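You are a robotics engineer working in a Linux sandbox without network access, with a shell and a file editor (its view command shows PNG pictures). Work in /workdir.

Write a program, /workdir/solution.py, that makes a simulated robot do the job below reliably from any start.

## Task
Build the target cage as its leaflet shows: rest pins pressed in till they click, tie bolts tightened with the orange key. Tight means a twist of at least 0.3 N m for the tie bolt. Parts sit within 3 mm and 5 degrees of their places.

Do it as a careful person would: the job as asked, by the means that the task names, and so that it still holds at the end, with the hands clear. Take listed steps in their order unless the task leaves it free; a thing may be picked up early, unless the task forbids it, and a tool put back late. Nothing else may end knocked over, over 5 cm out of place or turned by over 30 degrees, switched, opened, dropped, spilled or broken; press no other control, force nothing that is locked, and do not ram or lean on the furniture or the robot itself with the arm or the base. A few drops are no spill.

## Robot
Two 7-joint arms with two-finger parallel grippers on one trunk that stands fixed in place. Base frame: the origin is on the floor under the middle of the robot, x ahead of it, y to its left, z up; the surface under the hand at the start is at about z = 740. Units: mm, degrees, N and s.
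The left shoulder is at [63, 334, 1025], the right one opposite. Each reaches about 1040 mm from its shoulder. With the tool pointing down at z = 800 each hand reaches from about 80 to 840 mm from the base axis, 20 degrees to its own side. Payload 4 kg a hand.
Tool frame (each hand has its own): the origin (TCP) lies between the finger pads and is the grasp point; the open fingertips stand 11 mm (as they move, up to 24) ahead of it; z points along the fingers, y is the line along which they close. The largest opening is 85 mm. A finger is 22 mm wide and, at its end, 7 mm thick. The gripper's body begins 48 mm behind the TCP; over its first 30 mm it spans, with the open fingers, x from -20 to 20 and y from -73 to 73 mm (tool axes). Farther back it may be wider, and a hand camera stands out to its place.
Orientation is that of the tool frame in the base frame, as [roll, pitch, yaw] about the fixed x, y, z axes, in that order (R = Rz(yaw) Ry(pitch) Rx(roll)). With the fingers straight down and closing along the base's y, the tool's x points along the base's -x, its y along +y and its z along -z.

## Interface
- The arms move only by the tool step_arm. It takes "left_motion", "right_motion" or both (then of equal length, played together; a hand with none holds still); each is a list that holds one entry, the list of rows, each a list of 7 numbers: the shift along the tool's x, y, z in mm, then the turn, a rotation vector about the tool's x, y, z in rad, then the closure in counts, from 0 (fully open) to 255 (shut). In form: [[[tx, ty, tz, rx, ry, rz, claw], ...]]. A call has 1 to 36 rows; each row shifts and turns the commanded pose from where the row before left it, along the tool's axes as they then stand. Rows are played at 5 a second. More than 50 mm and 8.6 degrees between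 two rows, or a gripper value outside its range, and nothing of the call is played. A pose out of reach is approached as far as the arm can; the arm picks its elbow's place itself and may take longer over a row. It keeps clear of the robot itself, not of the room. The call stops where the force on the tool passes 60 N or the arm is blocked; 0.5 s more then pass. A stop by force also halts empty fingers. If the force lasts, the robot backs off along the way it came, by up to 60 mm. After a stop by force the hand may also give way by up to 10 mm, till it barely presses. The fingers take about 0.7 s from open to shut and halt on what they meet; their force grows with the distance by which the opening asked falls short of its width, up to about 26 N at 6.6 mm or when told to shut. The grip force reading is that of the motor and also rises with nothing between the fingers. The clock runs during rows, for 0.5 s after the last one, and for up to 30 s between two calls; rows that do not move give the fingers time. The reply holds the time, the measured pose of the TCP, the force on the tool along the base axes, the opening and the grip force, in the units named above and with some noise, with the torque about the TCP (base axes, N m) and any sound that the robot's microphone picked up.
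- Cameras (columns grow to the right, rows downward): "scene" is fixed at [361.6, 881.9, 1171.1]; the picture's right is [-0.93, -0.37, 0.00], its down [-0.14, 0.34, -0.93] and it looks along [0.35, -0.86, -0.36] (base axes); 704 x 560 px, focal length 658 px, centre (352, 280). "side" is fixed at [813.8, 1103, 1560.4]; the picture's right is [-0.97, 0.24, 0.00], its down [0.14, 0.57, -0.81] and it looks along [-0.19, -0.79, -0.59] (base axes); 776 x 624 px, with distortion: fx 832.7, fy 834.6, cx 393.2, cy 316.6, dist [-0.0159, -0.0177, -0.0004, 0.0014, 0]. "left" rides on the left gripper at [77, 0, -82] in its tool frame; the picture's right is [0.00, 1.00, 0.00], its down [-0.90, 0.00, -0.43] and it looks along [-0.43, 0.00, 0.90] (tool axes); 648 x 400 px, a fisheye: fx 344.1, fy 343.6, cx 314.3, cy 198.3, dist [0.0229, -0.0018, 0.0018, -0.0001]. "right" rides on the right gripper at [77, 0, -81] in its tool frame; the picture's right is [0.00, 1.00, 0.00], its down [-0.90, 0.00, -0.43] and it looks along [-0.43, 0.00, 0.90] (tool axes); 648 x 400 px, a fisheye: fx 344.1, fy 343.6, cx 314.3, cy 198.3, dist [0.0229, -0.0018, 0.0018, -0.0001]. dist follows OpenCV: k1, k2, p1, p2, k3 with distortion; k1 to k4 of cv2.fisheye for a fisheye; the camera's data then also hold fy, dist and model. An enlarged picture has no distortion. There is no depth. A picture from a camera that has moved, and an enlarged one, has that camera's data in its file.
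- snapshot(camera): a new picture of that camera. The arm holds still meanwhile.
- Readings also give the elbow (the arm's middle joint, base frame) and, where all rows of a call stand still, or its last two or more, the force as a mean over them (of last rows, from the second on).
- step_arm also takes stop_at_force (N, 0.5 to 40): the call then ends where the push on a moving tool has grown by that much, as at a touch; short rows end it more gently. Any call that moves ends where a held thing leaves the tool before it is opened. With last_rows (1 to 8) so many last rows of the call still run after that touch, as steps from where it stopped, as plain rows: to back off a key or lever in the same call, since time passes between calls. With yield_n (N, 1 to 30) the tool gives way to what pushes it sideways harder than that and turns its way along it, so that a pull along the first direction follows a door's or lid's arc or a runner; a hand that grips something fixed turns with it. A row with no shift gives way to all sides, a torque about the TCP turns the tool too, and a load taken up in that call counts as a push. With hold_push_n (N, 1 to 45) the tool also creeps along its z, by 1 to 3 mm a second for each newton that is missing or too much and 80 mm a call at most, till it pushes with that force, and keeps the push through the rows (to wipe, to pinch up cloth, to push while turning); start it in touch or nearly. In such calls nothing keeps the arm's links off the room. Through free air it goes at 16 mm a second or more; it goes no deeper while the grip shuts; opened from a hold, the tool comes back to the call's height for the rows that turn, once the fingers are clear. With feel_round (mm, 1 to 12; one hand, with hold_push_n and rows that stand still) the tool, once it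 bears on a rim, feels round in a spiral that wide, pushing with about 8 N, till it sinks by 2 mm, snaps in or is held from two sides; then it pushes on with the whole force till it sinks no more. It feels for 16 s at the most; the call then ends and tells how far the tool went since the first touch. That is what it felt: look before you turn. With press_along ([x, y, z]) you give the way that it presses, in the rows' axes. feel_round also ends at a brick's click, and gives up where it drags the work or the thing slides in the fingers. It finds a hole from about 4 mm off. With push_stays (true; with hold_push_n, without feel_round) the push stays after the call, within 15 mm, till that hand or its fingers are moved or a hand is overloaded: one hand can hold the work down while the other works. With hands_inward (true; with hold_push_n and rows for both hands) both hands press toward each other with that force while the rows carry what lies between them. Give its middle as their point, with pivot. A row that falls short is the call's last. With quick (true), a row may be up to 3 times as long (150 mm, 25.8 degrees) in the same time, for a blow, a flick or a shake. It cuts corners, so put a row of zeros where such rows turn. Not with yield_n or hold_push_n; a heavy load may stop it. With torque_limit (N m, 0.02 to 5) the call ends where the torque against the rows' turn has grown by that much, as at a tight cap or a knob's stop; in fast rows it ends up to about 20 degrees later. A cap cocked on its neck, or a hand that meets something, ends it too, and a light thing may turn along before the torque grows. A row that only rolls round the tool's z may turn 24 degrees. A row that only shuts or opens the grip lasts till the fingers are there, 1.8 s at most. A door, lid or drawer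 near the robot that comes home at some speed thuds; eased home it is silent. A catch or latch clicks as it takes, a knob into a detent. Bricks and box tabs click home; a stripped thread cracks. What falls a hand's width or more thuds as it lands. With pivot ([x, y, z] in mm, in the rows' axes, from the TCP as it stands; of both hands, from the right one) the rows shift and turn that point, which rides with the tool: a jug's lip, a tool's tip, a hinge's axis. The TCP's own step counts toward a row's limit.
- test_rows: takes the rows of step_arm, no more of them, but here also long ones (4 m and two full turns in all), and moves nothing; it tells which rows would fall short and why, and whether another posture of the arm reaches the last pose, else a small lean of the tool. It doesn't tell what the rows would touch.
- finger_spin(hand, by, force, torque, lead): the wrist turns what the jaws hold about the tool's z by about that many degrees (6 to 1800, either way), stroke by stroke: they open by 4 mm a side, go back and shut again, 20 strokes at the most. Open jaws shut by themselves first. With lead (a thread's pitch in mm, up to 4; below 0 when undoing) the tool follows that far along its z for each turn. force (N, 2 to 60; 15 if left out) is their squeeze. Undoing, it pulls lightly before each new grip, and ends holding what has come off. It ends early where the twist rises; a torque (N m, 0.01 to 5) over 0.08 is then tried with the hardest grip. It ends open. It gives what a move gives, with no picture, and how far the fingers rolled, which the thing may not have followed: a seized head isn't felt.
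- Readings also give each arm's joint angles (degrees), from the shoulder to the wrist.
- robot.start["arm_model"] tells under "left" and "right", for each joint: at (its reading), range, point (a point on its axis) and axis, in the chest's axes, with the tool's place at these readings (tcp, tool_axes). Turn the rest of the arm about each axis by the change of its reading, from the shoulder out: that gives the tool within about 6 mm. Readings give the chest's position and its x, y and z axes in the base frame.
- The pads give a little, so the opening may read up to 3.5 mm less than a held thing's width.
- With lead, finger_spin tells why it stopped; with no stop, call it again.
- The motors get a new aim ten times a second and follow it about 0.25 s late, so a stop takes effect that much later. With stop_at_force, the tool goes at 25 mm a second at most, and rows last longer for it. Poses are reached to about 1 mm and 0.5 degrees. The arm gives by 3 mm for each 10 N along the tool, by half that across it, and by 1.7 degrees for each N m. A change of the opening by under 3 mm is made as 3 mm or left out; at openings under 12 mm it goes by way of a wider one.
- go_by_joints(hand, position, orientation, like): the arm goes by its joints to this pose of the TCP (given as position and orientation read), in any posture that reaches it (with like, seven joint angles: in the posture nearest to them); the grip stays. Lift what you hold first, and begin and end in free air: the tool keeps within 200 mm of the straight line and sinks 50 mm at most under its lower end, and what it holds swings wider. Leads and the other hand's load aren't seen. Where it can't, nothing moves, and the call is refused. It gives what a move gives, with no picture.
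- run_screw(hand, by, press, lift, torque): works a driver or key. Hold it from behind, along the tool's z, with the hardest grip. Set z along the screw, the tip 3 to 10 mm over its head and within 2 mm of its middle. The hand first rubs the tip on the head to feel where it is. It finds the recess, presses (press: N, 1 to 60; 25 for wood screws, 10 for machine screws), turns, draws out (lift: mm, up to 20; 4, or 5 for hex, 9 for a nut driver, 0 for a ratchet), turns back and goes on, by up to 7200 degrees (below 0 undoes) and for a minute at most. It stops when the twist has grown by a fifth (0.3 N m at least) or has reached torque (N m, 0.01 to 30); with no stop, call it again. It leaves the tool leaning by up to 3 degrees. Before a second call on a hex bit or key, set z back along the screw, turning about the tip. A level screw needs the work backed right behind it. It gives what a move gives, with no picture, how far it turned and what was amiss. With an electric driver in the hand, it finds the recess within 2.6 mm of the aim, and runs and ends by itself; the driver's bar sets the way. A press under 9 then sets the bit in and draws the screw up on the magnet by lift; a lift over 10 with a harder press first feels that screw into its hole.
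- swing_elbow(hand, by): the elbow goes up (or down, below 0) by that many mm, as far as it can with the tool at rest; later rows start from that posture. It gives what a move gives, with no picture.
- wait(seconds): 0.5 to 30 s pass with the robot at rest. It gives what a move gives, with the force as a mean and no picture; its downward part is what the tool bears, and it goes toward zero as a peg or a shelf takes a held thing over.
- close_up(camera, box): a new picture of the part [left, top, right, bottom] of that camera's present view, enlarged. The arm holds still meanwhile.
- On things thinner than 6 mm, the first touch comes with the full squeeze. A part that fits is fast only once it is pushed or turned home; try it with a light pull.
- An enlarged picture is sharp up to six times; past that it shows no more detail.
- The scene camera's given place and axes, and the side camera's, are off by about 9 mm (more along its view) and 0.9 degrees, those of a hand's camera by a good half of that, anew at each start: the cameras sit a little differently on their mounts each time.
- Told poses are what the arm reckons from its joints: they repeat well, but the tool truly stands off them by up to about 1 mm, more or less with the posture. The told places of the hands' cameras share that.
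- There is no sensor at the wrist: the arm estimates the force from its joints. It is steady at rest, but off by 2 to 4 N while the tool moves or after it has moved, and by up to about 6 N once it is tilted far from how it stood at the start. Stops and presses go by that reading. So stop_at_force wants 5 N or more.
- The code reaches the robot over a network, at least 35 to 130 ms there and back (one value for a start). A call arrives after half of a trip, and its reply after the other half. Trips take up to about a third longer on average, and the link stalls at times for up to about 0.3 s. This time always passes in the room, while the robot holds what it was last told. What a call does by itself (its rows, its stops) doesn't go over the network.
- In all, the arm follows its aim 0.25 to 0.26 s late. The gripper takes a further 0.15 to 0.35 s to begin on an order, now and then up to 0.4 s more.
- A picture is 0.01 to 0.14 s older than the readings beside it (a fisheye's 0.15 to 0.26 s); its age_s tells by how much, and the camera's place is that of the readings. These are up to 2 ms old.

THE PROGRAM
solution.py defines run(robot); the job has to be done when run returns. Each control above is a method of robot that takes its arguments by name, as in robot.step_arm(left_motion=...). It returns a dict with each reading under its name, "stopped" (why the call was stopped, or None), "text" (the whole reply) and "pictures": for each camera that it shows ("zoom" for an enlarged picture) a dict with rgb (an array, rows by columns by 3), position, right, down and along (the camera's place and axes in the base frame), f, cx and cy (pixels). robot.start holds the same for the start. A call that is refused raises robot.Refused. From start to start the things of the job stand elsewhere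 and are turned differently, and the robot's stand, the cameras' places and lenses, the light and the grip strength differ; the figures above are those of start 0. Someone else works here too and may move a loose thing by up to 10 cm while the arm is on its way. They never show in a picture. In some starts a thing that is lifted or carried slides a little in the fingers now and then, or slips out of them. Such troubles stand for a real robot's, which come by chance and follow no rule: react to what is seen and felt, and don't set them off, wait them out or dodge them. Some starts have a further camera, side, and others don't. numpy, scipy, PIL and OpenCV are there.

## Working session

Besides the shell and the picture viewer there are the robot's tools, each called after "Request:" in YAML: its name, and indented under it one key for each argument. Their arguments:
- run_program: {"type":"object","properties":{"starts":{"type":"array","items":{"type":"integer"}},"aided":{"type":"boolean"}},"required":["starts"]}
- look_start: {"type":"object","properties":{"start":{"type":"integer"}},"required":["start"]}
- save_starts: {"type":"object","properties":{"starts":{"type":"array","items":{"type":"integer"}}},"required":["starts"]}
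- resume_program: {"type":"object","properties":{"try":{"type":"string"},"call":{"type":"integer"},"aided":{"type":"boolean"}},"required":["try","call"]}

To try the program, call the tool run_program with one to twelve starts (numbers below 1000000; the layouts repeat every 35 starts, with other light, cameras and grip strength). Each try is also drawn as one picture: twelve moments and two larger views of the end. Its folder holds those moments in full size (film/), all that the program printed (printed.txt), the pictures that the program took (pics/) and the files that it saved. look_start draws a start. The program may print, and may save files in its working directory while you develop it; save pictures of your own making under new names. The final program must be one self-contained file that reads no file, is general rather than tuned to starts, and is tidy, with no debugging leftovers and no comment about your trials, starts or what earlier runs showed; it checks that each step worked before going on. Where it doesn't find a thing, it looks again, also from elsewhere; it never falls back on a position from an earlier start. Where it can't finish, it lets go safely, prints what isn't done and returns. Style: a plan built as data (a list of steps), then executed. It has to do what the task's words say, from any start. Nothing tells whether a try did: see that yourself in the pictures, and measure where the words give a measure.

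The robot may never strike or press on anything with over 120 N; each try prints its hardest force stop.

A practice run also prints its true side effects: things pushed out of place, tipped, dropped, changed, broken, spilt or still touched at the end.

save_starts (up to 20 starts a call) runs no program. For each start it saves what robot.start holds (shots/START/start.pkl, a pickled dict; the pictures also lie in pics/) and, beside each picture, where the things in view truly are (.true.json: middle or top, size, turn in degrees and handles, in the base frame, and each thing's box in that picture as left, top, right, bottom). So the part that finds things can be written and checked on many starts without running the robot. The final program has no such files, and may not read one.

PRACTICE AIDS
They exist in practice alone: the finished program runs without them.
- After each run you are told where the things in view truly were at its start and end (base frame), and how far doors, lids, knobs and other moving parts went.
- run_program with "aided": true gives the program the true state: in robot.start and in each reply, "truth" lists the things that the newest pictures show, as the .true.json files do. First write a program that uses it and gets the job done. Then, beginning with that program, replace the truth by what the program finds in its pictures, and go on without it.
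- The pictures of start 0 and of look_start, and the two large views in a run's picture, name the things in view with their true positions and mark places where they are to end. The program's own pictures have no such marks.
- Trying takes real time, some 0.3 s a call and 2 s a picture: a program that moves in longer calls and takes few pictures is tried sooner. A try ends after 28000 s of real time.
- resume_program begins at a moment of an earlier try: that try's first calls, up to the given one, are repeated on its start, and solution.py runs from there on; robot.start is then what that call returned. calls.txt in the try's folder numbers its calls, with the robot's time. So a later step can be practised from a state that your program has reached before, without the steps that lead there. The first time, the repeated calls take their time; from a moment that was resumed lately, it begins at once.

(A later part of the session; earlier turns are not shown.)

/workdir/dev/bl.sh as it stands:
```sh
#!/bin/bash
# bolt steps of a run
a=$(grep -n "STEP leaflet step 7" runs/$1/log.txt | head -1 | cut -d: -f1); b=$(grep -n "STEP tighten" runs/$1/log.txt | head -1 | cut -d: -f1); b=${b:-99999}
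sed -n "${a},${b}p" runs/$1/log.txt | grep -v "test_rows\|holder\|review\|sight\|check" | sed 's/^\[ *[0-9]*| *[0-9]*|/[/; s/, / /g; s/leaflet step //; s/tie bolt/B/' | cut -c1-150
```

View /workdir/v/a.png

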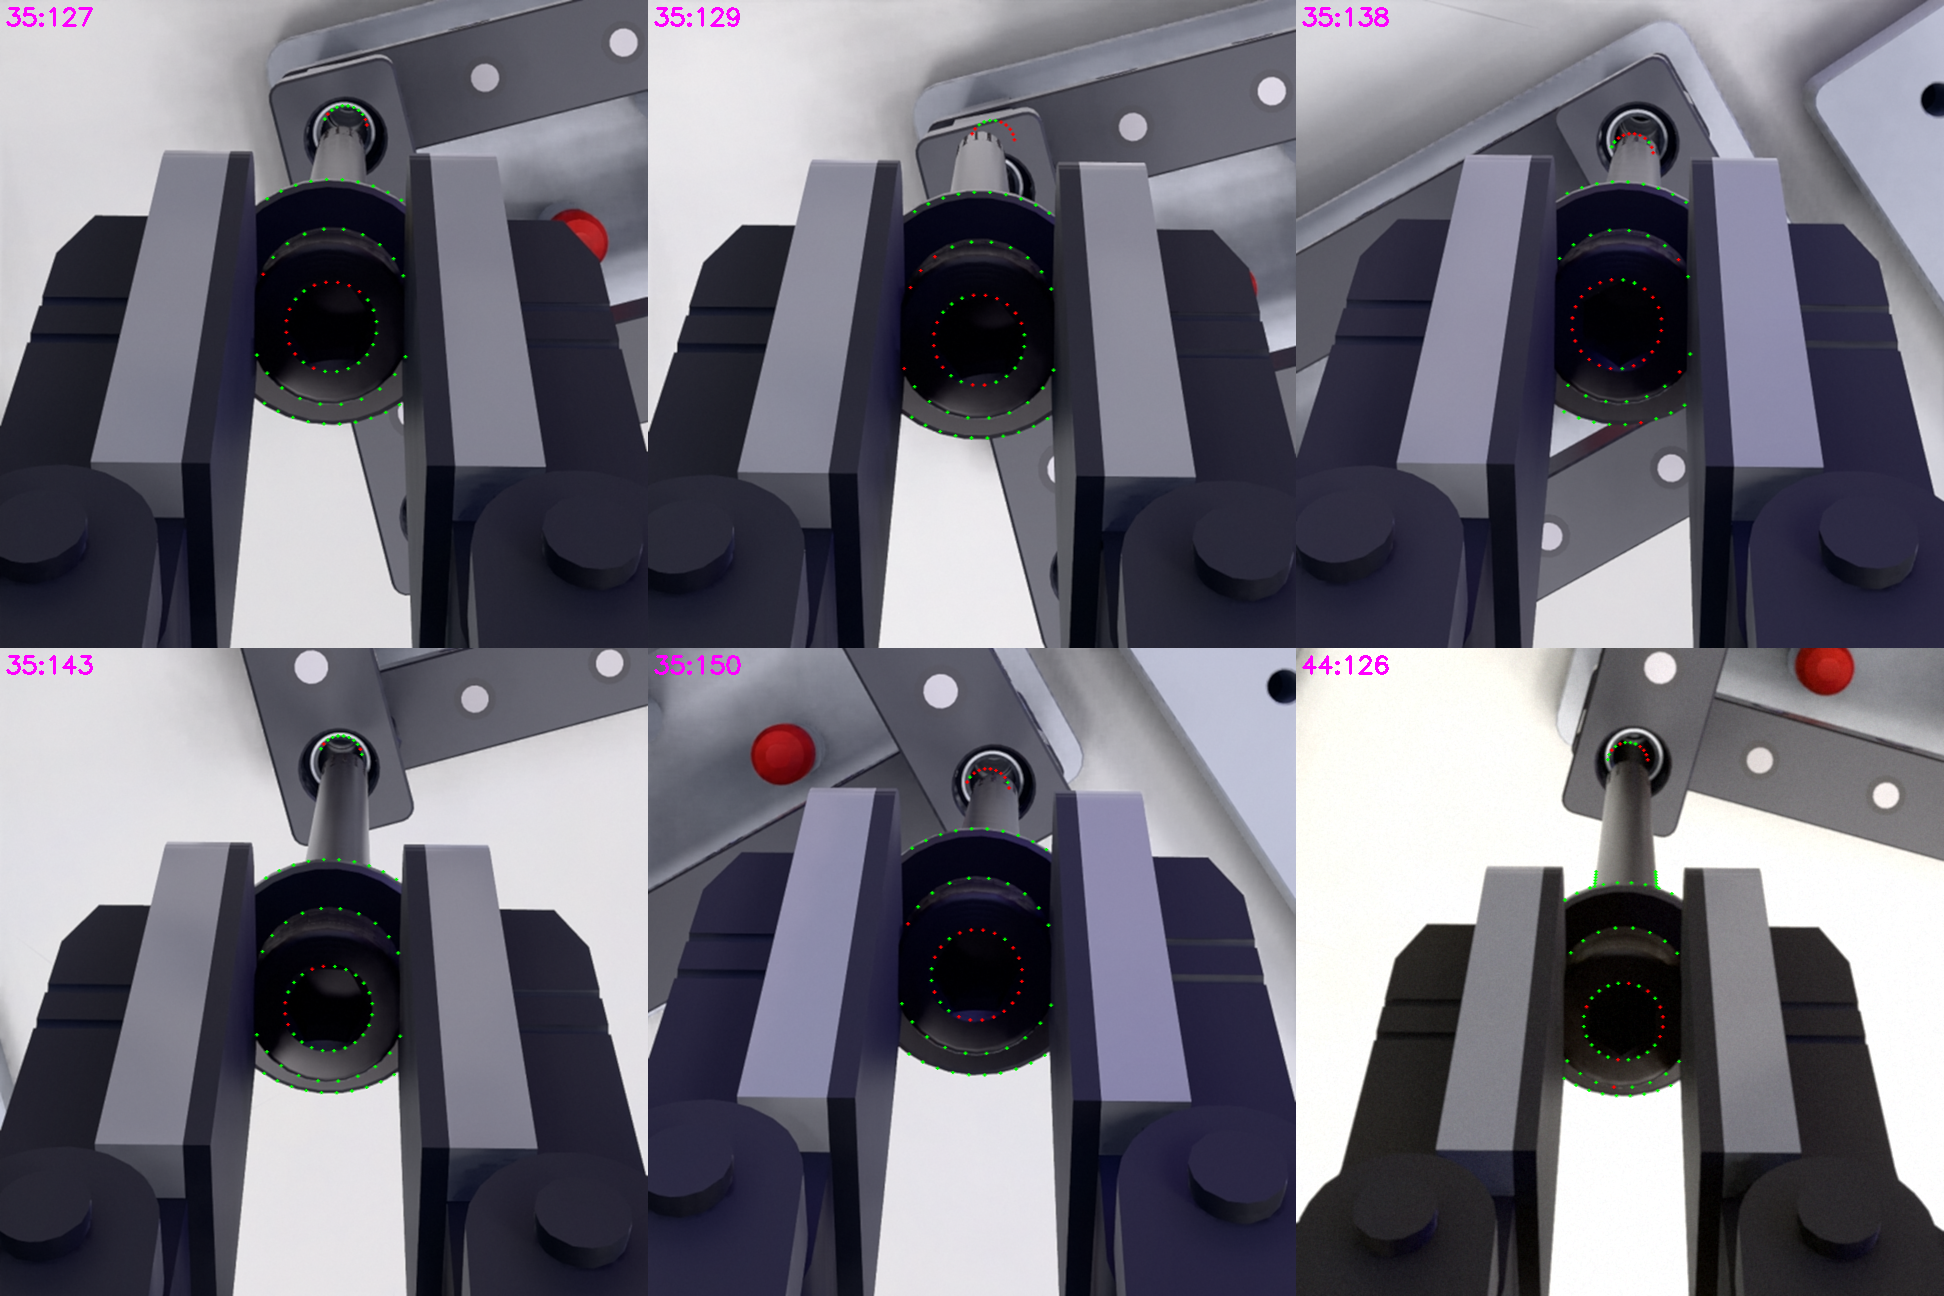

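```bash
cd /workdir; cat src/c_vision.py
```

```text
# ---------------------------------------------------------------- pictures, and fitting shapes to them

def told_pose(picture):
    u, _, v = np.linalg.svd(np.array([picture["right"], picture["down"], picture["along"]]).T)
    return pose(picture["position"], u @ v)


class View:
    """A picture, the pose of its camera (axes: right, down, along) and the (shape, pose) pairs that block its sight."""

    def __init__(self, picture, camera=None, screens=()):
        self.pose = told_pose(picture) if camera is None else camera
        self.screens = list(screens)
        self.focal = np.array([picture["f"], picture.get("fy", picture["f"])])
        self.centre = np.array([picture["cx"], picture["cy"]])
        self.lens = picture["dist"] if picture.get("model") == "fisheye" else None
        self.size = np.array(picture["rgb"].shape[1::-1])
        red, green, blue = cv2.split(cv2.GaussianBlur(picture["rgb"].astype(np.float32), (0, 0), 0.7))
        self.channels = [(red + green + blue) / 3, 200 * (red - blue) / (red + blue + 40)]

    def cues(self):
        """From 0 to 1 in each pixel: how much darker, and how much warmer in colour, it is than its surroundings."""
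        window = np.ones((int(0.2 * self.focal[0]),) * 2, np.uint8)
        grey, warm = self.channels
        ground = cv2.blur(cv2.morphologyEx(grey, cv2.MORPH_CLOSE, window), (9, 9))
        return [np.clip((0.75 - grey / (ground + 1)) / 0.25, 0, 1), np.clip((warm - np.median(warm) - 20) / 40, 0, 1)]

    def silhouettes(self):
        return [150 - 50 * self.cues[GREY], 50 * self.cues[WARM]]

    def open_pixels(self, screens=()):
        """1 where none of the screens is in the picture."""
        mask = np.ones(self.size[::-1], np.float32)
        for shape, T in self.screens + list(screens):
            for corners in shape.corners:
                points = carry(T, corners)
                if (carry(inverse(self.pose), points)[:, 2] > 5).all():
                    outline = cv2.convexHull(self.project(points).round().astype(np.int32))
                    cv2.fillConvexPoly(mask, outline, 0.0)
        return cv2.erode(mask, np.ones((5, 5), np.uint8))

    @property
    def eye(self):
        return self.pose[:3, 3]

    def project(self, points):
        q = carry(inverse(self.pose), points)
        if self.lens is None:
            return self.centre + self.focal * q[..., :2] / np.maximum(q[..., 2:], 1e-3)
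        angle = np.arctan2(np.linalg.norm(q[..., :2], axis=-1), q[..., 2])
        bent = angle * np.polyval(np.r_[self.lens[::-1], 1], angle ** 2)
        return self.centre + self.focal * unit(q[..., :2]) * bent[..., None]

    def rays(self, pixels):
        flat = (np.asarray(pixels, float) - self.centre) / self.focal
        if self.lens is None:
            return unit(np.concatenate([flat, np.ones_like(flat[..., :1])], -1)) @ self.pose[:3, :3].T
        angle = bent = np.linalg.norm(flat, axis=-1, keepdims=True)
        for _ in range(5):
            angle = bent / np.polyval(np.r_[self.lens[::-1], 1], angle ** 2)
        return np.concatenate([unit(flat) * np.sin(angle), np.cos(angle)], -1) @ self.pose[:3, :3].T

    def on_level(self, pixels, z):
        rays = self.rays(pixels)
        return self.eye + rays * (z - self.eye[2]) / np.minimum(rays[..., 2:], -1e-3)

    def inside(self, pixels, margin=0.0):
        return np.all((pixels >= margin) & (pixels <= self.size - 1 - margin), -1)


def sample(image, pixels):
    pixels = np.asarray(pixels, np.float32)
    flat = pixels.reshape(-1, 2)
    padded = np.pad(flat, ((0, -len(flat) % 1024), (0, 0))).reshape(-1, 1024, 2)
    values = cv2.remap(image, padded, None, cv2.INTER_LINEAR, borderMode=cv2.BORDER_REPLICATE)
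    return values.reshape(-1, *image.shape[2:])[:len(flat)].reshape(pixels.shape[:-1] + image.shape[2:])


def passes_near(shape, T, eye, points, margin):
    """For each solid and each point: whether the line of sight comes within margin of the ball around the solid."""
    lengths, middles = np.linalg.norm(points - eye, axis=1), carry(T, shape.middles) - eye
    ahead = middles @ ((points - eye) / lengths[:, None]).T
    nearest = np.clip(ahead, 0, lengths)
    return np.sum(middles ** 2, 1)[:, None] - 2 * ahead * nearest + nearest ** 2 < (shape.radii[:, None] + margin) ** 2


def hidden(shape, T, eye, points, margin):
    """Which points the shape, grown by margin, hides from the eye; a solid that houses the eye hides nothing."""
    result = np.zeros(len(points), bool)
    start, steps = carry(inverse(T), eye), (points - eye) @ T[:3, :3]
    lengths = np.linalg.norm(steps, axis=1)
    for planes, near in zip(shape.solids, passes_near(shape, T, eye, points, 3)):
        near = np.flatnonzero(near & ~result)
        depth = margin - planes[:, 3] - planes[:, :3] @ start
        if len(near) and depth.min() < 0:
            rate = steps[near] @ planes[:, :3].T
            cut = depth / np.where(np.abs(rate) < 1e-9, 1e-9, rate)
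            enter = np.where(rate < -1e-9, cut, 0).max(1)
            leave = np.where(rate < -1e-9, 1, cut).min(1)
            result[near] = enter < np.minimum(leave, 1 - max(margin, 0) * 3 / lengths[near])
    return result


def visible_edges(shape, T, view, screens):
    """Indices of the shape's edge points that the view should show."""
    sight = unit(carry(inverse(T), view.eye) - shape.point)
    facing_1, facing_2 = np.sum(sight * shape.face_1, 1), np.sum(sight * shape.face_2, 1)
    grazing = np.clip(1.5 * distance(view.pose, T) / view.focal[0], 0.12, 0.25)
    shown = np.where(shape.outline_only, facing_1 * facing_2 < 0, np.maximum(facing_1, facing_2) > grazing)
    index = np.flatnonzero(shown & (np.abs(np.sum(sight * shape.tangent, 1)) < 0.97))
    points = carry(T, shape.point[index])
    keep = view.inside(view.project(points), 4)
    index, points = index[keep], points[keep]
    covered = hidden(shape, T, view.eye, points + 1.5 * unit(view.eye - points), -0.12)
    for other, place in screens:
        covered |= hidden(other, place, view.eye, points, 0.5)
    return index[~covered]


INDEPENDENT_POINTS = 40


@dataclass
class Matches:
    """Edge points found in a picture: each has to lie in a plane through the camera."""
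    index: np.ndarray
    normal: np.ndarray
    found: np.ndarray
    eye: np.ndarray
    pixel: float


def match_edges(shape, T, view, index, reach, rough=False):
    points = carry(T, shape.point[index])
    pixels = view.project(points)
    along = unit(view.project(points + 0.1 * shape.tangent[index] @ T[:3, :3].T) - pixels)
    across = along[:, ::-1] * [1, -1]
    outward = view.project(points + 0.1 * shape.outward[index] @ T[:3, :3].T) - pixels
    across *= np.where(np.sum(across * outward, 1) < 0, -1, 1)[:, None]
    pixel = float(np.median(np.linalg.norm(points - view.eye, axis=1)) / view.focal[0])
    width = int(np.ceil(reach / pixel)) + 1
    offsets = np.arange(-width - 2, width + 3)
    grid = pixels[:, None, None] + offsets[:, None, None] * across[:, None, None] + \
        np.array([-1.0, 0, 1])[:, None] * along[:, None, None]
    warm = shape.channel[index][:, None] == WARM
    images = view.silhouettes if rough else view.channels
    profile = np.where(warm, *(sample(images[c], grid).mean(2) for c in (WARM, GREY)))
    slope = (profile[:, 2:] - profile[:, :-2]) / 2
    tone = shape.tone[index][:, None]
    slope = np.where(tone == EITHER, np.abs(slope), slope * tone)
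    peak = slope[:, 1:-1]
    contrast = peak / np.where(warm, 150, profile[:, 2:-2] + 50)
    valid = (peak >= slope[:, :-2]) & (peak > slope[:, 2:]) & (contrast > 0.022)
    merit = valid * np.sqrt(np.clip(contrast, 0, 0.25)) * np.exp(-0.7 * (offsets[2:-2] / width) ** 2)
    best, rows = merit.argmax(1), np.arange(len(index))
    before, at, after = (slope[rows, best + k] for k in range(3))
    offset = offsets[2:-2][best] + 0.5 * (before - after) / np.minimum(before - 2 * at + after, -1e-6)
    spot = pixels + across * np.clip(offset, -width - 1, width + 1)[:, None]
    normal = unit(np.cross(view.rays(spot), view.rays(spot + along)))
    normal *= np.sign(np.sum(normal * (view.rays(spot + across) - view.rays(spot)), 1))[:, None]
    return Matches(index, normal, merit[rows, best] > 0, view.eye, pixel)


def misfit(shape, T, matches):
    """The edge points' distances from their planes, and how these change with a twist of T."""
    points = carry(T, shape.point[matches.index])
    rates = np.c_[matches.normal, np.cross(points - T[:3, 3], matches.normal)]
    return np.sum(matches.normal * (points - matches.eye), 1), rates


@dataclass
class Fit:
    pose: np.ndarray
    support: float = 0.0
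    mark_support: float = 0.0
    count: int = 0      # edge points that were found
    shown: int = 0      # those that should be
    information: np.ndarray = field(default_factory=lambda: np.zeros((6, 6)))

    @property
    def merit(self):
        """From 0 to 1: how well the pictures bear the pose out."""
        return (2 * self.support + self.mark_support) / 3 * min(1.0, self.count / 40)

    def weight(self):
        """By which to rank fits to the same pictures."""
        return self.merit * self.count


def known_to(shifts, turns, axes=np.eye(3)):
    """The information matrix of a pose that is known to these mm along, and degrees about, the given axes."""
    frame = np.kron(np.eye(2), axes)
    return frame @ np.diag(1 / np.r_[shifts, np.radians(turns)] ** 2) @ frame.T


def spread(side, height, tilt, spin):
    return known_to((side, side, height), (tilt, tilt, spin))


def fit_shape(shape, guess, views, prior, reach, screens=(), rough=False):
    """Moves the shape till its edges lie on the pictures' edges; prior ties it to the guess.

    A rough fit heeds only the outline of what is dark or warm, and so finds its way from farther off.
    """
    T, result = guess, Fit(guess)
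    finest = max(3.0 if rough else shape.play, 1.2 * np.mean([np.linalg.norm(v.eye - T[:3, 3]) / v.focal[0] for v in views]))
    rounds = max(1, int(np.ceil(np.log(max(reach / finest, 1)) / np.log(1.6))))
    outline = carry(T, shape.point[::max(1, len(shape.point) // 80)])
    blocking = [[body for body in [*screens, *view.screens] if passes_near(*body, view.eye, outline, 15).any()] for view in views]
    for width in np.r_[[reach] * (1 + rough), np.geomspace(max(reach, finest), finest, rounds + 1)]:
        indices = [visible_edges(shape, T, view, bodies) for view, bodies in zip(views, blocking)]
        if rough:
            indices = [index[shape.outline_only[index] * shape.tone[index] != 0] for index in indices]
        found = [match_edges(shape, T, view, index, width, rough) for view, index in zip(views, indices) if len(index) > 5]
        if not found:
            return Fit(guess)
        for _ in range(3):
            errors, rates = (np.concatenate(a) for a in zip(*(misfit(shape, T, m) for m in found)))
            weights = np.concatenate([m.found * np.where(shape.tone[m.index] == EITHER, 0.4, 1.0) for m in found])
            weights = weights / (1 + (errors / (0.4 * width)) ** 2) ** 2 / max(width, finest) ** 2
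            weights *= min(1.0, INDEPENDENT_POINTS * len(found) / len(weights))
            information = rates.T @ (rates * weights[:, None])
            pull = rates.T @ (errors * weights) + prior @ twist_between(guess, T)
            T = twisted(T, -np.linalg.solve(information + prior, pull))
        good = np.concatenate([m.found for m in found]) & (np.abs(errors) < finest)
        marks = np.concatenate([shape.group[m.index] >= MARKS for m in found])
        mark_support = good[marks].mean() if marks.sum() > 8 else good.mean()
        result = Fit(T, good.mean(), mark_support, int(good.sum()), len(good), information)
    return result


def fit_apart(shape, guess, views, prior, reach, screens):
    """As fit_shape, but view by view, since no two views agree to a hair; the results are then joined."""
    fits = [fit_shape(shape, guess, [view], prior, reach, screens) for view in views]
    doubt, information, pull = np.linalg.inv(spread(0.8, 0.8, 0.5, 0.5)), np.zeros((6, 6)), np.zeros(6)
    for fit in fits:
        trust = np.linalg.inv(np.eye(6) + fit.information @ doubt) * fit.merit ** 2
        information += trust @ fit.information
        pull += trust @ (fit.information + prior) @ twist_between(guess, fit.pose)
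    supports = np.average([(fit.support, fit.mark_support) for fit in fits], 0, [fit.shown + 1e-6 for fit in fits])
    counts = np.sum([(fit.count, fit.shown) for fit in fits], 0)
    return Fit(twisted(guess, np.linalg.solve(information + prior, pull)), *supports, *counts)


def seat_camera(sightings, mounting):
    """From (view, fit) pairs of one level thing, and the information on the camera's mounting that there is so far:

    the camera's true pose in its supposed frame, the new information, the thing's pose, and how ill each pair agrees.
    """
    thing = first = sightings[-1][1].pose
    correction, prior = np.zeros(6), spread(30, 30, 0.3, 10)
    for _ in range(3):
        normal, discords = np.zeros((12, 12)), []
        normal[:6, :6], normal[6:, 6:] = prior, mounting
        pull = np.r_[prior @ twist_between(thing, aligned(first, UP)), -mounting @ correction]
        for view, fit in sightings:
            camera = view.pose @ twisted(np.eye(4), correction)
            seen = camera @ inverse(view.pose) @ fit.pose
            axes, lever, error = camera[:3, :3], seen[:3, 3] - camera[:3, 3], twist_between(thing, seen)
            rates = np.c_[np.eye(6), -np.block([[axes, np.cross(axes.T, lever).T], [np.zeros((3, 3)), axes]])]
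            doubt = np.linalg.inv(fit.information + spread(50, 50, 9, 9)) + np.linalg.inv(spread(0.4, 0.4, 0.1, 0.1))
            normal += rates.T @ np.linalg.solve(doubt, rates)
            pull += rates.T @ np.linalg.solve(doubt, error)
            discords.append(np.sqrt(error @ np.linalg.solve(doubt, error)))
        step = np.linalg.solve(normal, pull)
        thing, correction = twisted(thing, step[:6]), correction + step[6:]
    return twisted(np.eye(4), correction), np.linalg.inv(np.linalg.inv(normal)[6:, 6:]), thing, discords


class Chart:
    """The bench from above, put together from several views: what is dark or warm at each height."""

    def __init__(self, views, frame, halves, screens=(), cell=2.5):
        """It reaches by halves along the x and y of frame."""
        steps = np.meshgrid(*(np.arange(-half, half + 1, cell) for half in halves), [0.0])
        self.cell, self.yaw, self.grid = cell, yaw_of(frame), carry(frame, np.concatenate(steps, -1))[..., :2]
        self.views = [(view, view.open_pixels(screens)) for view in views]
        self.layers = {}

    def layer(self, channel, z):
        """The cue where nearly all the views that show a spot agree on it."""
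        if (channel, z) not in self.layers:
            size = self.grid.shape[:2]
            points = np.dstack([self.grid, np.full(size, z)])[::4, ::4]
            spots = np.moveaxis(np.indices(size)[::-1], 0, -1).astype(np.float32) / 4
            total, weights = np.zeros((2, *size), np.float32)
            for view, mask in self.views:
                coarse = np.dstack([view.project(points), 1e5 / np.sum((points - view.eye) ** 2, -1)]).astype(np.float32)
                fine = cv2.remap(coarse, spots, None, cv2.INTER_LINEAR, borderMode=cv2.BORDER_REPLICATE)
                cue, seen = (cv2.remap(image, fine[..., 0], fine[..., 1], cv2.INTER_LINEAR) for image in (view.cues[channel], mask))
                weight = seen * (1.3 - cue) * fine[..., 2]
                total, weights = total + weight * cue, weights + weight
            self.layers[channel, z] = total / np.maximum(weights, 1e-9)
        return self.layers[channel, z]

    def pattern(self, signs):
        """For level cuts through the (channel, shape, pose) signs: weights for a cue's mean inside less that just outside."""
        half = int(max(np.linalg.norm(carry(T, sign.hull)[:, :2], axis=1).max() for _, sign, T in signs) / self.cell) + 5
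        spots = np.moveaxis(np.mgrid[-half:half + 1, -half:half + 1][::-1], 0, -1) * self.cell
        cuts = {}
        for channel, sign, T in signs:
            heights = carry(T, sign.hull)[:, 2]
            for z in np.linspace(heights.min(), heights.max(), 2 * int(np.clip(np.ptp(heights) / 14, 1, 3)) + 1)[1::2]:
                points = carry(inverse(T), np.dstack([spots, np.full(spots.shape[:2], z)]))
                inside = np.any([(points @ planes[:, :3].T + planes[:, 3]).max(-1) < 0 for planes in sign.solids], 0)
                cuts[channel, 2 * round(z / 2)] = inside | cuts.get((channel, 2 * round(z / 2)), False)
        for (channel, z), inside in cuts.items():
            if inside.any():
                weights = inside / inside.sum()
                for axis, way in itertools.product((0, 1), (1, -1)):
                    beside = (np.roll(inside, 2 * way, axis) | np.roll(inside, 3 * way, axis)) & ~(inside | np.roll(inside, way, axis))
                    weights = weights - beside / beside.sum() / 4
                yield channel, z, weights.astype(np.float32)

    def peaks(self, signs, yaws, count):
        """The best (score, shift and turn on the bench) for signs that are given as they stand over the origin."""
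        pattern = list(self.pattern(signs))
        best = np.full(self.grid.shape[:2], -1.0, np.float32)
        best_yaw = np.zeros_like(best)
        for yaw in yaws:
            score = 0
            for channel, z, weights in pattern:
                turning = cv2.getRotationMatrix2D((len(weights) // 2,) * 2, float(self.yaw - yaw), 1)
                score += cv2.filter2D(self.layer(channel, z), -1, cv2.warpAffine(weights, turning, weights.shape)) / len(pattern)
            best_yaw[score > best] = yaw
            best = np.maximum(best, score)
        found = []
        for _ in range(count):
            row, column = np.unravel_index(best.argmax(), best.shape)
            found.append((float(best[row, column]), upright((*self.grid[row, column], 0), best_yaw[row, column])))
            cv2.circle(best, (int(column), int(row)), 6, -1.0, -1)
        return found
```

```bash
cd /workdir; for s in 59 68 37; do echo == $s; dev/bl.sh 023_start$s | grep -v "STEP\|seat" | head -48; done
```

```text
== 59
[t592|c452|v111] take B left 25.0 0.96 90 [-0.2 -0.11 0.05 0.12 0.04 -0.01] | err [0.5 0.2 0.6] -87.0 0
[t597|c455|v111] grip 12.9 [-0.01 0.37 0.53]
[t602|c459|v112] load B 0.81 50 [-0.23 0.64 -0.07 0.02 1.54 0.01] | err [1.9 -1.3 0.3] -46.0 0
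[t610|c463|v113] push 116.56 [4.9 -1.7 -0.07 -2.15] [-2.3 1.3 0.9] 
[t611|c464|v113] lower 127.5 119.26 116.56 [4.92 -1.83] [-2.28 1.4 0.74] 
[t614|c467|v114] load B 0.75 44 [0.12 -0.23 -0.17 0.01 -0.13 0.01] | err [1.5 -1.0 -1.1] -44.0 1
[t616|c470|v116] load B 0.73 42 [0.09 0.03 -0.2 -0.04 0.72 -0.02] | err [1.4 -1.4 -1.8] -44.0 1
[t624|c474|v117] push 117.16 [2.0 -1.2 -0.47 -2.25] [-0.8 1.5 -0.1] 
[t625|c475|v117] lower 127.5 117.56 117.06 [3.3 -1.25] [-0.71 1.49 0.49] 
[t628|c478|v118] load B 0.75 43 [0.24 -0.12 -0.13 0.03 0.54 0.01] | err [2.0 -1.2 -0.7] -44.0 1
[t630|c481|v120] load B 0.76 46 [0.04 -0.11 -0.34 0.06 1.42 0.02] | err [3.9 -2.2 -0.8] -44.0 2
[t634|c484|v121] lower 127.5 126.97 126.97 [0.53 0.14] [-2.1 0.9 -1.0] 
[t637|c487|v122] load B 0.47 38 [-0.08 -1.11 -0.1 -0.02 1.14 -0.01] | err [6.1 -1.3 -0.4] -44.0 4
[t645|c490|v123] lower 127.5 126.86 126.86 [0.05 -0.14] [-1.0 0.7 -1.1] 
[t648|c493|v124] load B 0.81 50 [0.59 0.31 0.3 0.18 -5.24 0.08] | err [-0.1 -1.2 -1.2] -44.0 5
[t650|c496|v126] load B 0.75 43 [-0.04 -0.66 -0.02 0.05 0.24 0.02] | err [-0.0 -0.2 -1.4] -44.0 0
[t663|c500|v127] lower 127.5 -0.16 -0.16 [-0.25 -0.31] [-4.6 2.0 3.1] 
[t666|c505|v129] inspect B 0.76 75 [0.9 0.41 6.18 0.49 -1.47 0.15] | err [2.6 0.1 5.5] -44.0 0
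[t668|c509|v130] take B left 25.0 0.76 76 [-0.03 -0.33 -0.1 0.51 -0.94 0.33] | err [1.9 -0.1 5.5] -44.0 0
[t673|c512|v130] grip 11.3 [0.47 0.15 -0.92]
[t681|c515|v131] load B 0.58 40 [0.15 -1.14 0.08 0.11 1.51 0.05] | err [3.1 0.0 5.4] -44.0 1
[t698|c520|v132] push 6.55 [0.1 0.0 -0.02 -0.1] [-7.6 2.9 7.4] 
[t699|c521|v132] push 6.45 [0.2 0.1 -0.14 -0.17] [-7.9 3.2 10.6] 
[t700|c522|v132] lower 127.5 6.55 6.45 [1.05 0.01] [-4.7 2.2 -1.8] 
[t704|c526|v133] load B 0.28 11 [-0.06 -0.05 -0.01 0.06 -0.57 0.03]
[t720|c531|v134] push 7.16 [-0.1 -0.1 -0.09 -0.39] [-6.9 2.3 9.8] 
[t720|c532|v134] push 6.96 [0.4 -0.2 -0.02 0.31] [-8.0 3.6 14.2] 
[t722|c533|v134] lower 127.5 7.96 7.76 [2.38 0.1] [-2.3 1.5 0.8] 
[t722|c533|v134] TROUBLE the B has left the fingers
[t763|c556|v140] unwind right [-1.6 34.7 73.4 73.5 146.8 -94.7 -151.3] [422.81 -636.07 1079.7]
[t887|c596|v151] unwind right [-1.5 34.6 73.3 73.4 147.1 -94.6 -151.3] [422.74 -636.17 1079.74]
[t954|c620|v158] GIVE UP not to be found: B
[t954|c620|v158] end
== 68
[t584|c433|v104] take B left 25.0 0.99 94 [-0.4 0.09 0.14 0.13 0.35 -0.0] | err [0.3 1.7 1.2] -89.0 0
[t589|c436|v104] grip 12.8 [-0.23 -0.36 -0.62]
[t596|c440|v105] load B 0.81 52 [-0.17 -0.21 0.13 -0.23 1.24 -0.1] | err [1.3 0.3 1.0] -73.0 0
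[t608|c444|v106] lower 127.5 0.85 0.85 [-0.37 0.75] [-0.4 1.8 1.5] 
[t612|c449|v108] inspect B 0.65 69 [0.11 0.75 0.41 0.49 0.39 -0.12] | err [-0.0 1.7 0.5] -57.0 0
[t615|c453|v109] take B left 25.0 1.0 96 [-0.31 0.38 0.2 0.13 0.3 -0.05] | err [0.4 1.7 1.2] -89.0 0
[t620|c456|v109] grip 13.3 [0.14 -0.34 -0.58]
[t625|c460|v110] load B 0.81 56 [-0.09 -0.28 0.14 0.02 1.34 0.01] | err [1.0 -0.2 0.3] -93.0 0
[t633|c464|v111] push 117.47 [2.7 1.6 -1.11 -1.24] [0.0 1.1 -0.9] 
[t634|c465|v111] lower 127.5 118.97 117.77 [2.2 1.39] [-0.06 1.09 -1.2] 
[t637|c468|v112] load B 0.85 59 [0.01 0.14 -0.12 -0.33 -0.42 -0.15] | err [0.5 0.9 0.0] -95.0 1
[t649|c472|v113] lower 127.5 -0.17 -0.17 [0.17 0.4] [-2.6 0.6 2.8] 
[t652|c477|v115] inspect B 0.75 76 [1.29 0.02 5.89 0.21 -1.56 0.12] | err [3.2 1.3 5.9] -96.0 0
[t655|c481|v116] take B left 25.0 0.82 82 [0.01 -0.14 -0.13 -0.01 -1.08 -0.18] | err [2.6 0.9 5.8] -96.0 0
[t660|c484|v116] grip 0.0 [-0.07 0.21 1.4]
[t660|c484|v116] TROUBLE the fingers did not get the B
[t674|c498|v119] unwind left [44.1 56.1 82.8 34.6 112.6 -104.3 -160.7] [656.2 35.42 1070.09]
[t698|c506|v121] take B left 25.0 0.74 73 [-0.9 0.78 -8.43 0.54 1.38 0.09] | err [-2.3 1.4 -2.6] -95.0 0
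[t700|c510|v122] take B left 25.0 0.81 77 [-0.62 0.12 0.05 0.13 0.21 0.02] | err [-1.5 1.0 -2.5] -95.0 0
[t705|c513|v122] grip 13.3 [-0.4 -0.26 1.78]
[t714|c517|v123] load B 0.76 59 [0.21 0.02 0.03 -0.16 0.66 -0.07] | err [0.4 1.1 -2.1] -79.0 1
[t726|c521|v124] lower 127.5 -2.07 -2.07 [0.05 0.3] [-4.1 1.4 0.2] 
[t730|c526|v126] inspect B 0.69 73 [-0.27 0.45 0.54 0.34 0.48 -0.17] | err [-0.5 1.8 0.5] -78.0 0
[t732|c530|v127] take B left 20.0 0.99 105 [0.01 0.62 0.04 -0.18 -0.04 0.05] | err [0.5 1.6 1.0] -89.0 0
[t738|c533|v127] grip 13.3 [0.35 -0.49 0.35]
[t743|c537|v128] load B 0.91 74 [0.02 -0.25 -0.28 -0.23 1.3 -0.08] | err [0.9 1.1 -0.1] -53.0 0
[t751|c541|v129] push 116.21 [3.8 -2.1 0.27 -1.39] [-0.2 1.1 -0.6] 
[t752|c542|v129] lower 127.5 118.91 116.71 [4.7 -2.48] [-0.24 1.16 -0.64] 
[t755|c545|v130] load B 0.84 61 [-0.28 -0.14 -0.28 -0.11 -0.64 -0.04] | err [0.6 -0.3 -0.6] -51.0 1
[t762|c549|v131] push 116.55 [4.2 -2.4 -0.12 -1.21] [-1.1 0.9 -0.4] 
[t762|c550|v131] lower 127.5 117.65 116.95 [3.99 -1.84] [-1.29 0.98 -0.92] 
[t765|c553|v132] load B 0.84 61 [0.03 0.08 -0.08 -0.04 -0.26 -0.01] | err [0.6 -0.2 -1.3] -49.0 1
[t778|c557|v133] lower 127.5 -0.5 -0.5 [-1.47 1.14] [-3.9 -1.0 1.0] 
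[t781|c562|v135] inspect B 0.85 95 [-0.02 0.04 0.76 0.0 0.28 0.1] | err [-0.8 0.4 0.8] -48.0 0
[t791|c569|v136] take B right 20.0 1.0 108 [0.08 0.22 0.14 0.06 -0.14 -0.05]
[t796|c572|v136] grip 12.8 [0.48 0.48 -0.06]
[t801|c576|v137] load B 0.97 111 [0.1 0.26 -0.23 -0.05 1.54 -0.02]
[t808|c580|v138] push 117.91 [2.2 -1.0 1.09 -1.32] [-1.8 -0.2 2.1] 
[t809|c581|v138] lower 127.5 119.11 117.91 [2.77 -0.55] [-1.59 -0.31 1.34] 
[t812|c584|v139] load B 0.86 91 [-0.12 -0.16 -0.35 0.46 0.13 0.16]
[t819|c588|v140] push 118.0 [2.2 0.2 0.98 -1.15] [-1.3 -0.7 2.5] 
[t820|c589|v140] lower 127.5 118.5 118.0 [2.82 -0.08] [-1.27 -0.79 1.91] 
[t823|c592|v141] load B 0.91 100 [0.08 0.19 -0.35 0.19 -0.34 0.07]
[t836|c596|v142] lower 127.5 0.23 0.23 [-0.57 -0.77] [-5.8 -3.1 3.6] 
[t840|c601|v144] inspect B 0.83 93 [-0.16 0.17 0.44 0.06 0.19 -0.33] | err [-0.4 0.2 -17.5] 154.0 0
== 37
[t661|c472|v117] take B right 25.0 1.0 96 [-3.04 0.41 0.37 -0.16 0.89 -0.11] | err [-1.1 0.3 0.2] -95.0 0
[t666|c475|v117] grip 13.2 [-1.2 -0.45 -0.55]
[t670|c479|v118] load B 0.88 63 [-0.03 -0.73 -0.04 0.16 1.05 0.07] | err [-0.0 1.6 0.1] -96.0 0
[t683|c483|v119] lower 127.5 0.21 0.21 [-1.06 -0.06] [-2.8 -1.1 3.6] 
[t686|c488|v121] inspect B 0.6 65 [-0.11 0.02 0.29 0.0 0.61 0.1] | err [-0.7 0.9 0.2] -96.0 0
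[t690|c492|v122] take B right 25.0 0.97 91 [-2.62 1.13 0.34 0.36 0.54 -0.01] | err [-1.1 0.7 0.1] -95.0 0
[t695|c495|v122] grip 12.9 [0.36 0.31 -0.32]
[t701|c499|v123] load B 0.89 66 [-0.2 -0.56 -0.27 -0.05 1.34 -0.03] | err [0.1 1.1 -0.3] -13.0 1
[t709|c503|v124] push 117.76 [3.3 3.1 1.18 -1.86] [-0.1 -0.6 0.7] 
[t710|c504|v124] lower 127.5 118.36 117.86 [3.89 3.15] [0.01 -0.52 0.59] 
[t713|c507|v125] load B 0.81 53 [-0.08 -0.07 -0.19 -0.09 0.95 -0.04] | err [1.6 2.0 0.5] -9.0 1
[t715|c510|v127] load B 0.88 57 [0.06 -0.15 0.0 0.24 -0.26 0.1] | err [0.5 1.7 0.3] -9.0 2
[t723|c514|v128] push 118.0 [1.7 2.3 1.51 -2.0] [2.7 1.7 0.2] 
[t724|c515|v128] lower 127.5 118.3 118.0 [2.01 2.85] [2.54 1.59 0.61] 
[t727|c518|v129] load B 0.73 46 [0.59 0.23 0.32 -0.01 0.33 -0.0] | err [1.8 1.6 -0.1] 2.0 1
[t729|c521|v131] load B 0.81 51 [0.05 -0.05 -0.12 0.03 0.5 0.01] | err [1.4 2.6 0.6] 2.0 3
[t733|c524|v132] lower 127.5 127.5 127.5 [0.18 0.44] [1.8 0.5 -1.6] 
[t736|c527|v133] load B 0.8 50 [-0.09 -0.14 -0.04 -0.12 0.49 -0.05] | err [3.1 3.8 -0.2] 3.0 4
[t740|c530|v134] lower 127.5 127.4 127.4 [-0.49 -0.25] [0.4 -0.7 -1.4] 
[t742|c533|v135] load B 0.7 46 [-0.25 -0.78 -0.21 0.15 0.86 0.06] | err [3.7 4.6 0.6] 3.0 5
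[t746|c536|v136] lower 127.5 127.33 127.33 [-0.01 0.28] [1.3 -2.2 -1.7] 
[t749|c539|v137] load B 0.8 54 [-0.77 0.43 2.89 -0.0 -6.7 -0.0] | err [-1.5 1.3 -2.5] 3.0 6
[t752|c542|v139] load B 0.72 47 [-0.03 0.15 -0.08 -0.05 1.05 -0.03] | err [-0.9 0.9 -2.8] 3.0 0
[t765|c546|v140] lower 127.5 -1.92 -1.92 [0.45 1.72] [1.9 -1.2 -0.5] 
[t768|c551|v142] inspect B 0.74 75 [0.54 -0.15 -0.36 -0.09 -0.34 -0.1] | err [-0.8 0.7 -0.8] 3.0 0
[t771|c555|v143] take B right 20.0 0.99 107 [-2.8 1.2 0.35 0.17 0.75 0.03] | err [-0.0 1.1 0.1] -95.0 0
[t776|c558|v143] grip 11.6 [-0.26 0.24 0.65]
[t781|c562|v144] load B 0.84 52 [-0.23 -0.75 -0.18 0.1 0.99 0.04] | err [0.0 2.1 -0.7] -74.0 1
[t788|c566|v145] push 117.41 [4.9 2.5 0.64 -2.1] [1.5 0.2 0.6] 
[t789|c567|v145] lower 127.5 118.21 117.41 [4.76 2.39] [1.49 0.29 0.37] 
[t792|c570|v146] load B 0.78 50 [-0.08 0.27 -0.15 0.02 -0.26 0.01] | err [1.2 1.4 -0.8] -73.0 1
[t800|c574|v147] push 117.4 [4.2 1.9 0.6 -1.91] [-1.3 -2.0 1.2] 
[t801|c575|v147] lower 127.5 117.9 117.4 [4.7 2.64] [-1.26 -1.98 0.93] 
[t804|c578|v148] load B 0.71 89 [-3.5 -0.28 4.84 0.08 5.64 0.03] | err [5.7 3.9 -5.5] -73.0 1
[t806|c581|v150] load B 0.7 83 [-3.59 -0.57 4.45 0.09 -1.29 0.03] | err [1.0 2.3 -11.8] -73.0 7
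[t814|c585|v151] push 114.22 [5.0 1.6 0.86 -1.83] [1.7 -0.2 1.2] 
[t815|c586|v151] lower 127.5 115.52 114.22 [5.51 1.87] [1.99 -0.16 1.45] 
[t818|c589|v152] load B 0.66 75 [0.14 0.08 0.1 -0.17 0.27 -0.04] | err [2.8 2.9 -12.6] -73.0 6
[t834|c594|v153] push 0.76 [0.6 0.9 0.0 0.0] [-0.8 -0.6 3.2] 
[t835|c595|v153] push -2.74 [0.1 0.0 -0.03 0.1] [-0.4 0.3 3.8] 
[t836|c596|v153] lower 127.5 114.66 -2.64 [0.68 -0.12] [-1.0 0.6 1.3] 
[t839|c601|v155] inspect B 0.17 32 [0.17 -0.09 -0.12 -0.01 -0.22 -0.08] | err [-0.4 0.3 -18.2] 152.0 0
[t839|c601|v155] TROUBLE the B is not where it was put
[t859|c618|v160] take B right 20.0 0.99 94 [0.12 1.52 0.24 0.21 0.4 0.09]
[t864|c621|v160] grip 12.9 [0.41 0.63 -0.14]
[t869|c625|v161] load B 0.84 63 [-0.18 -0.71 0.04 -0.03 0.45 -0.01]
[t881|c629|v162] lower 127.5 -0.36 -0.36 [-0.83 0.64] [2.6 0.8 0.6] 
[t884|c634|v164] inspect B 0.69 72 [0.23 0.25 0.49 0.18 0.32 0.23] | err [-1.1 0.8 -17.6] 152.0 0
```

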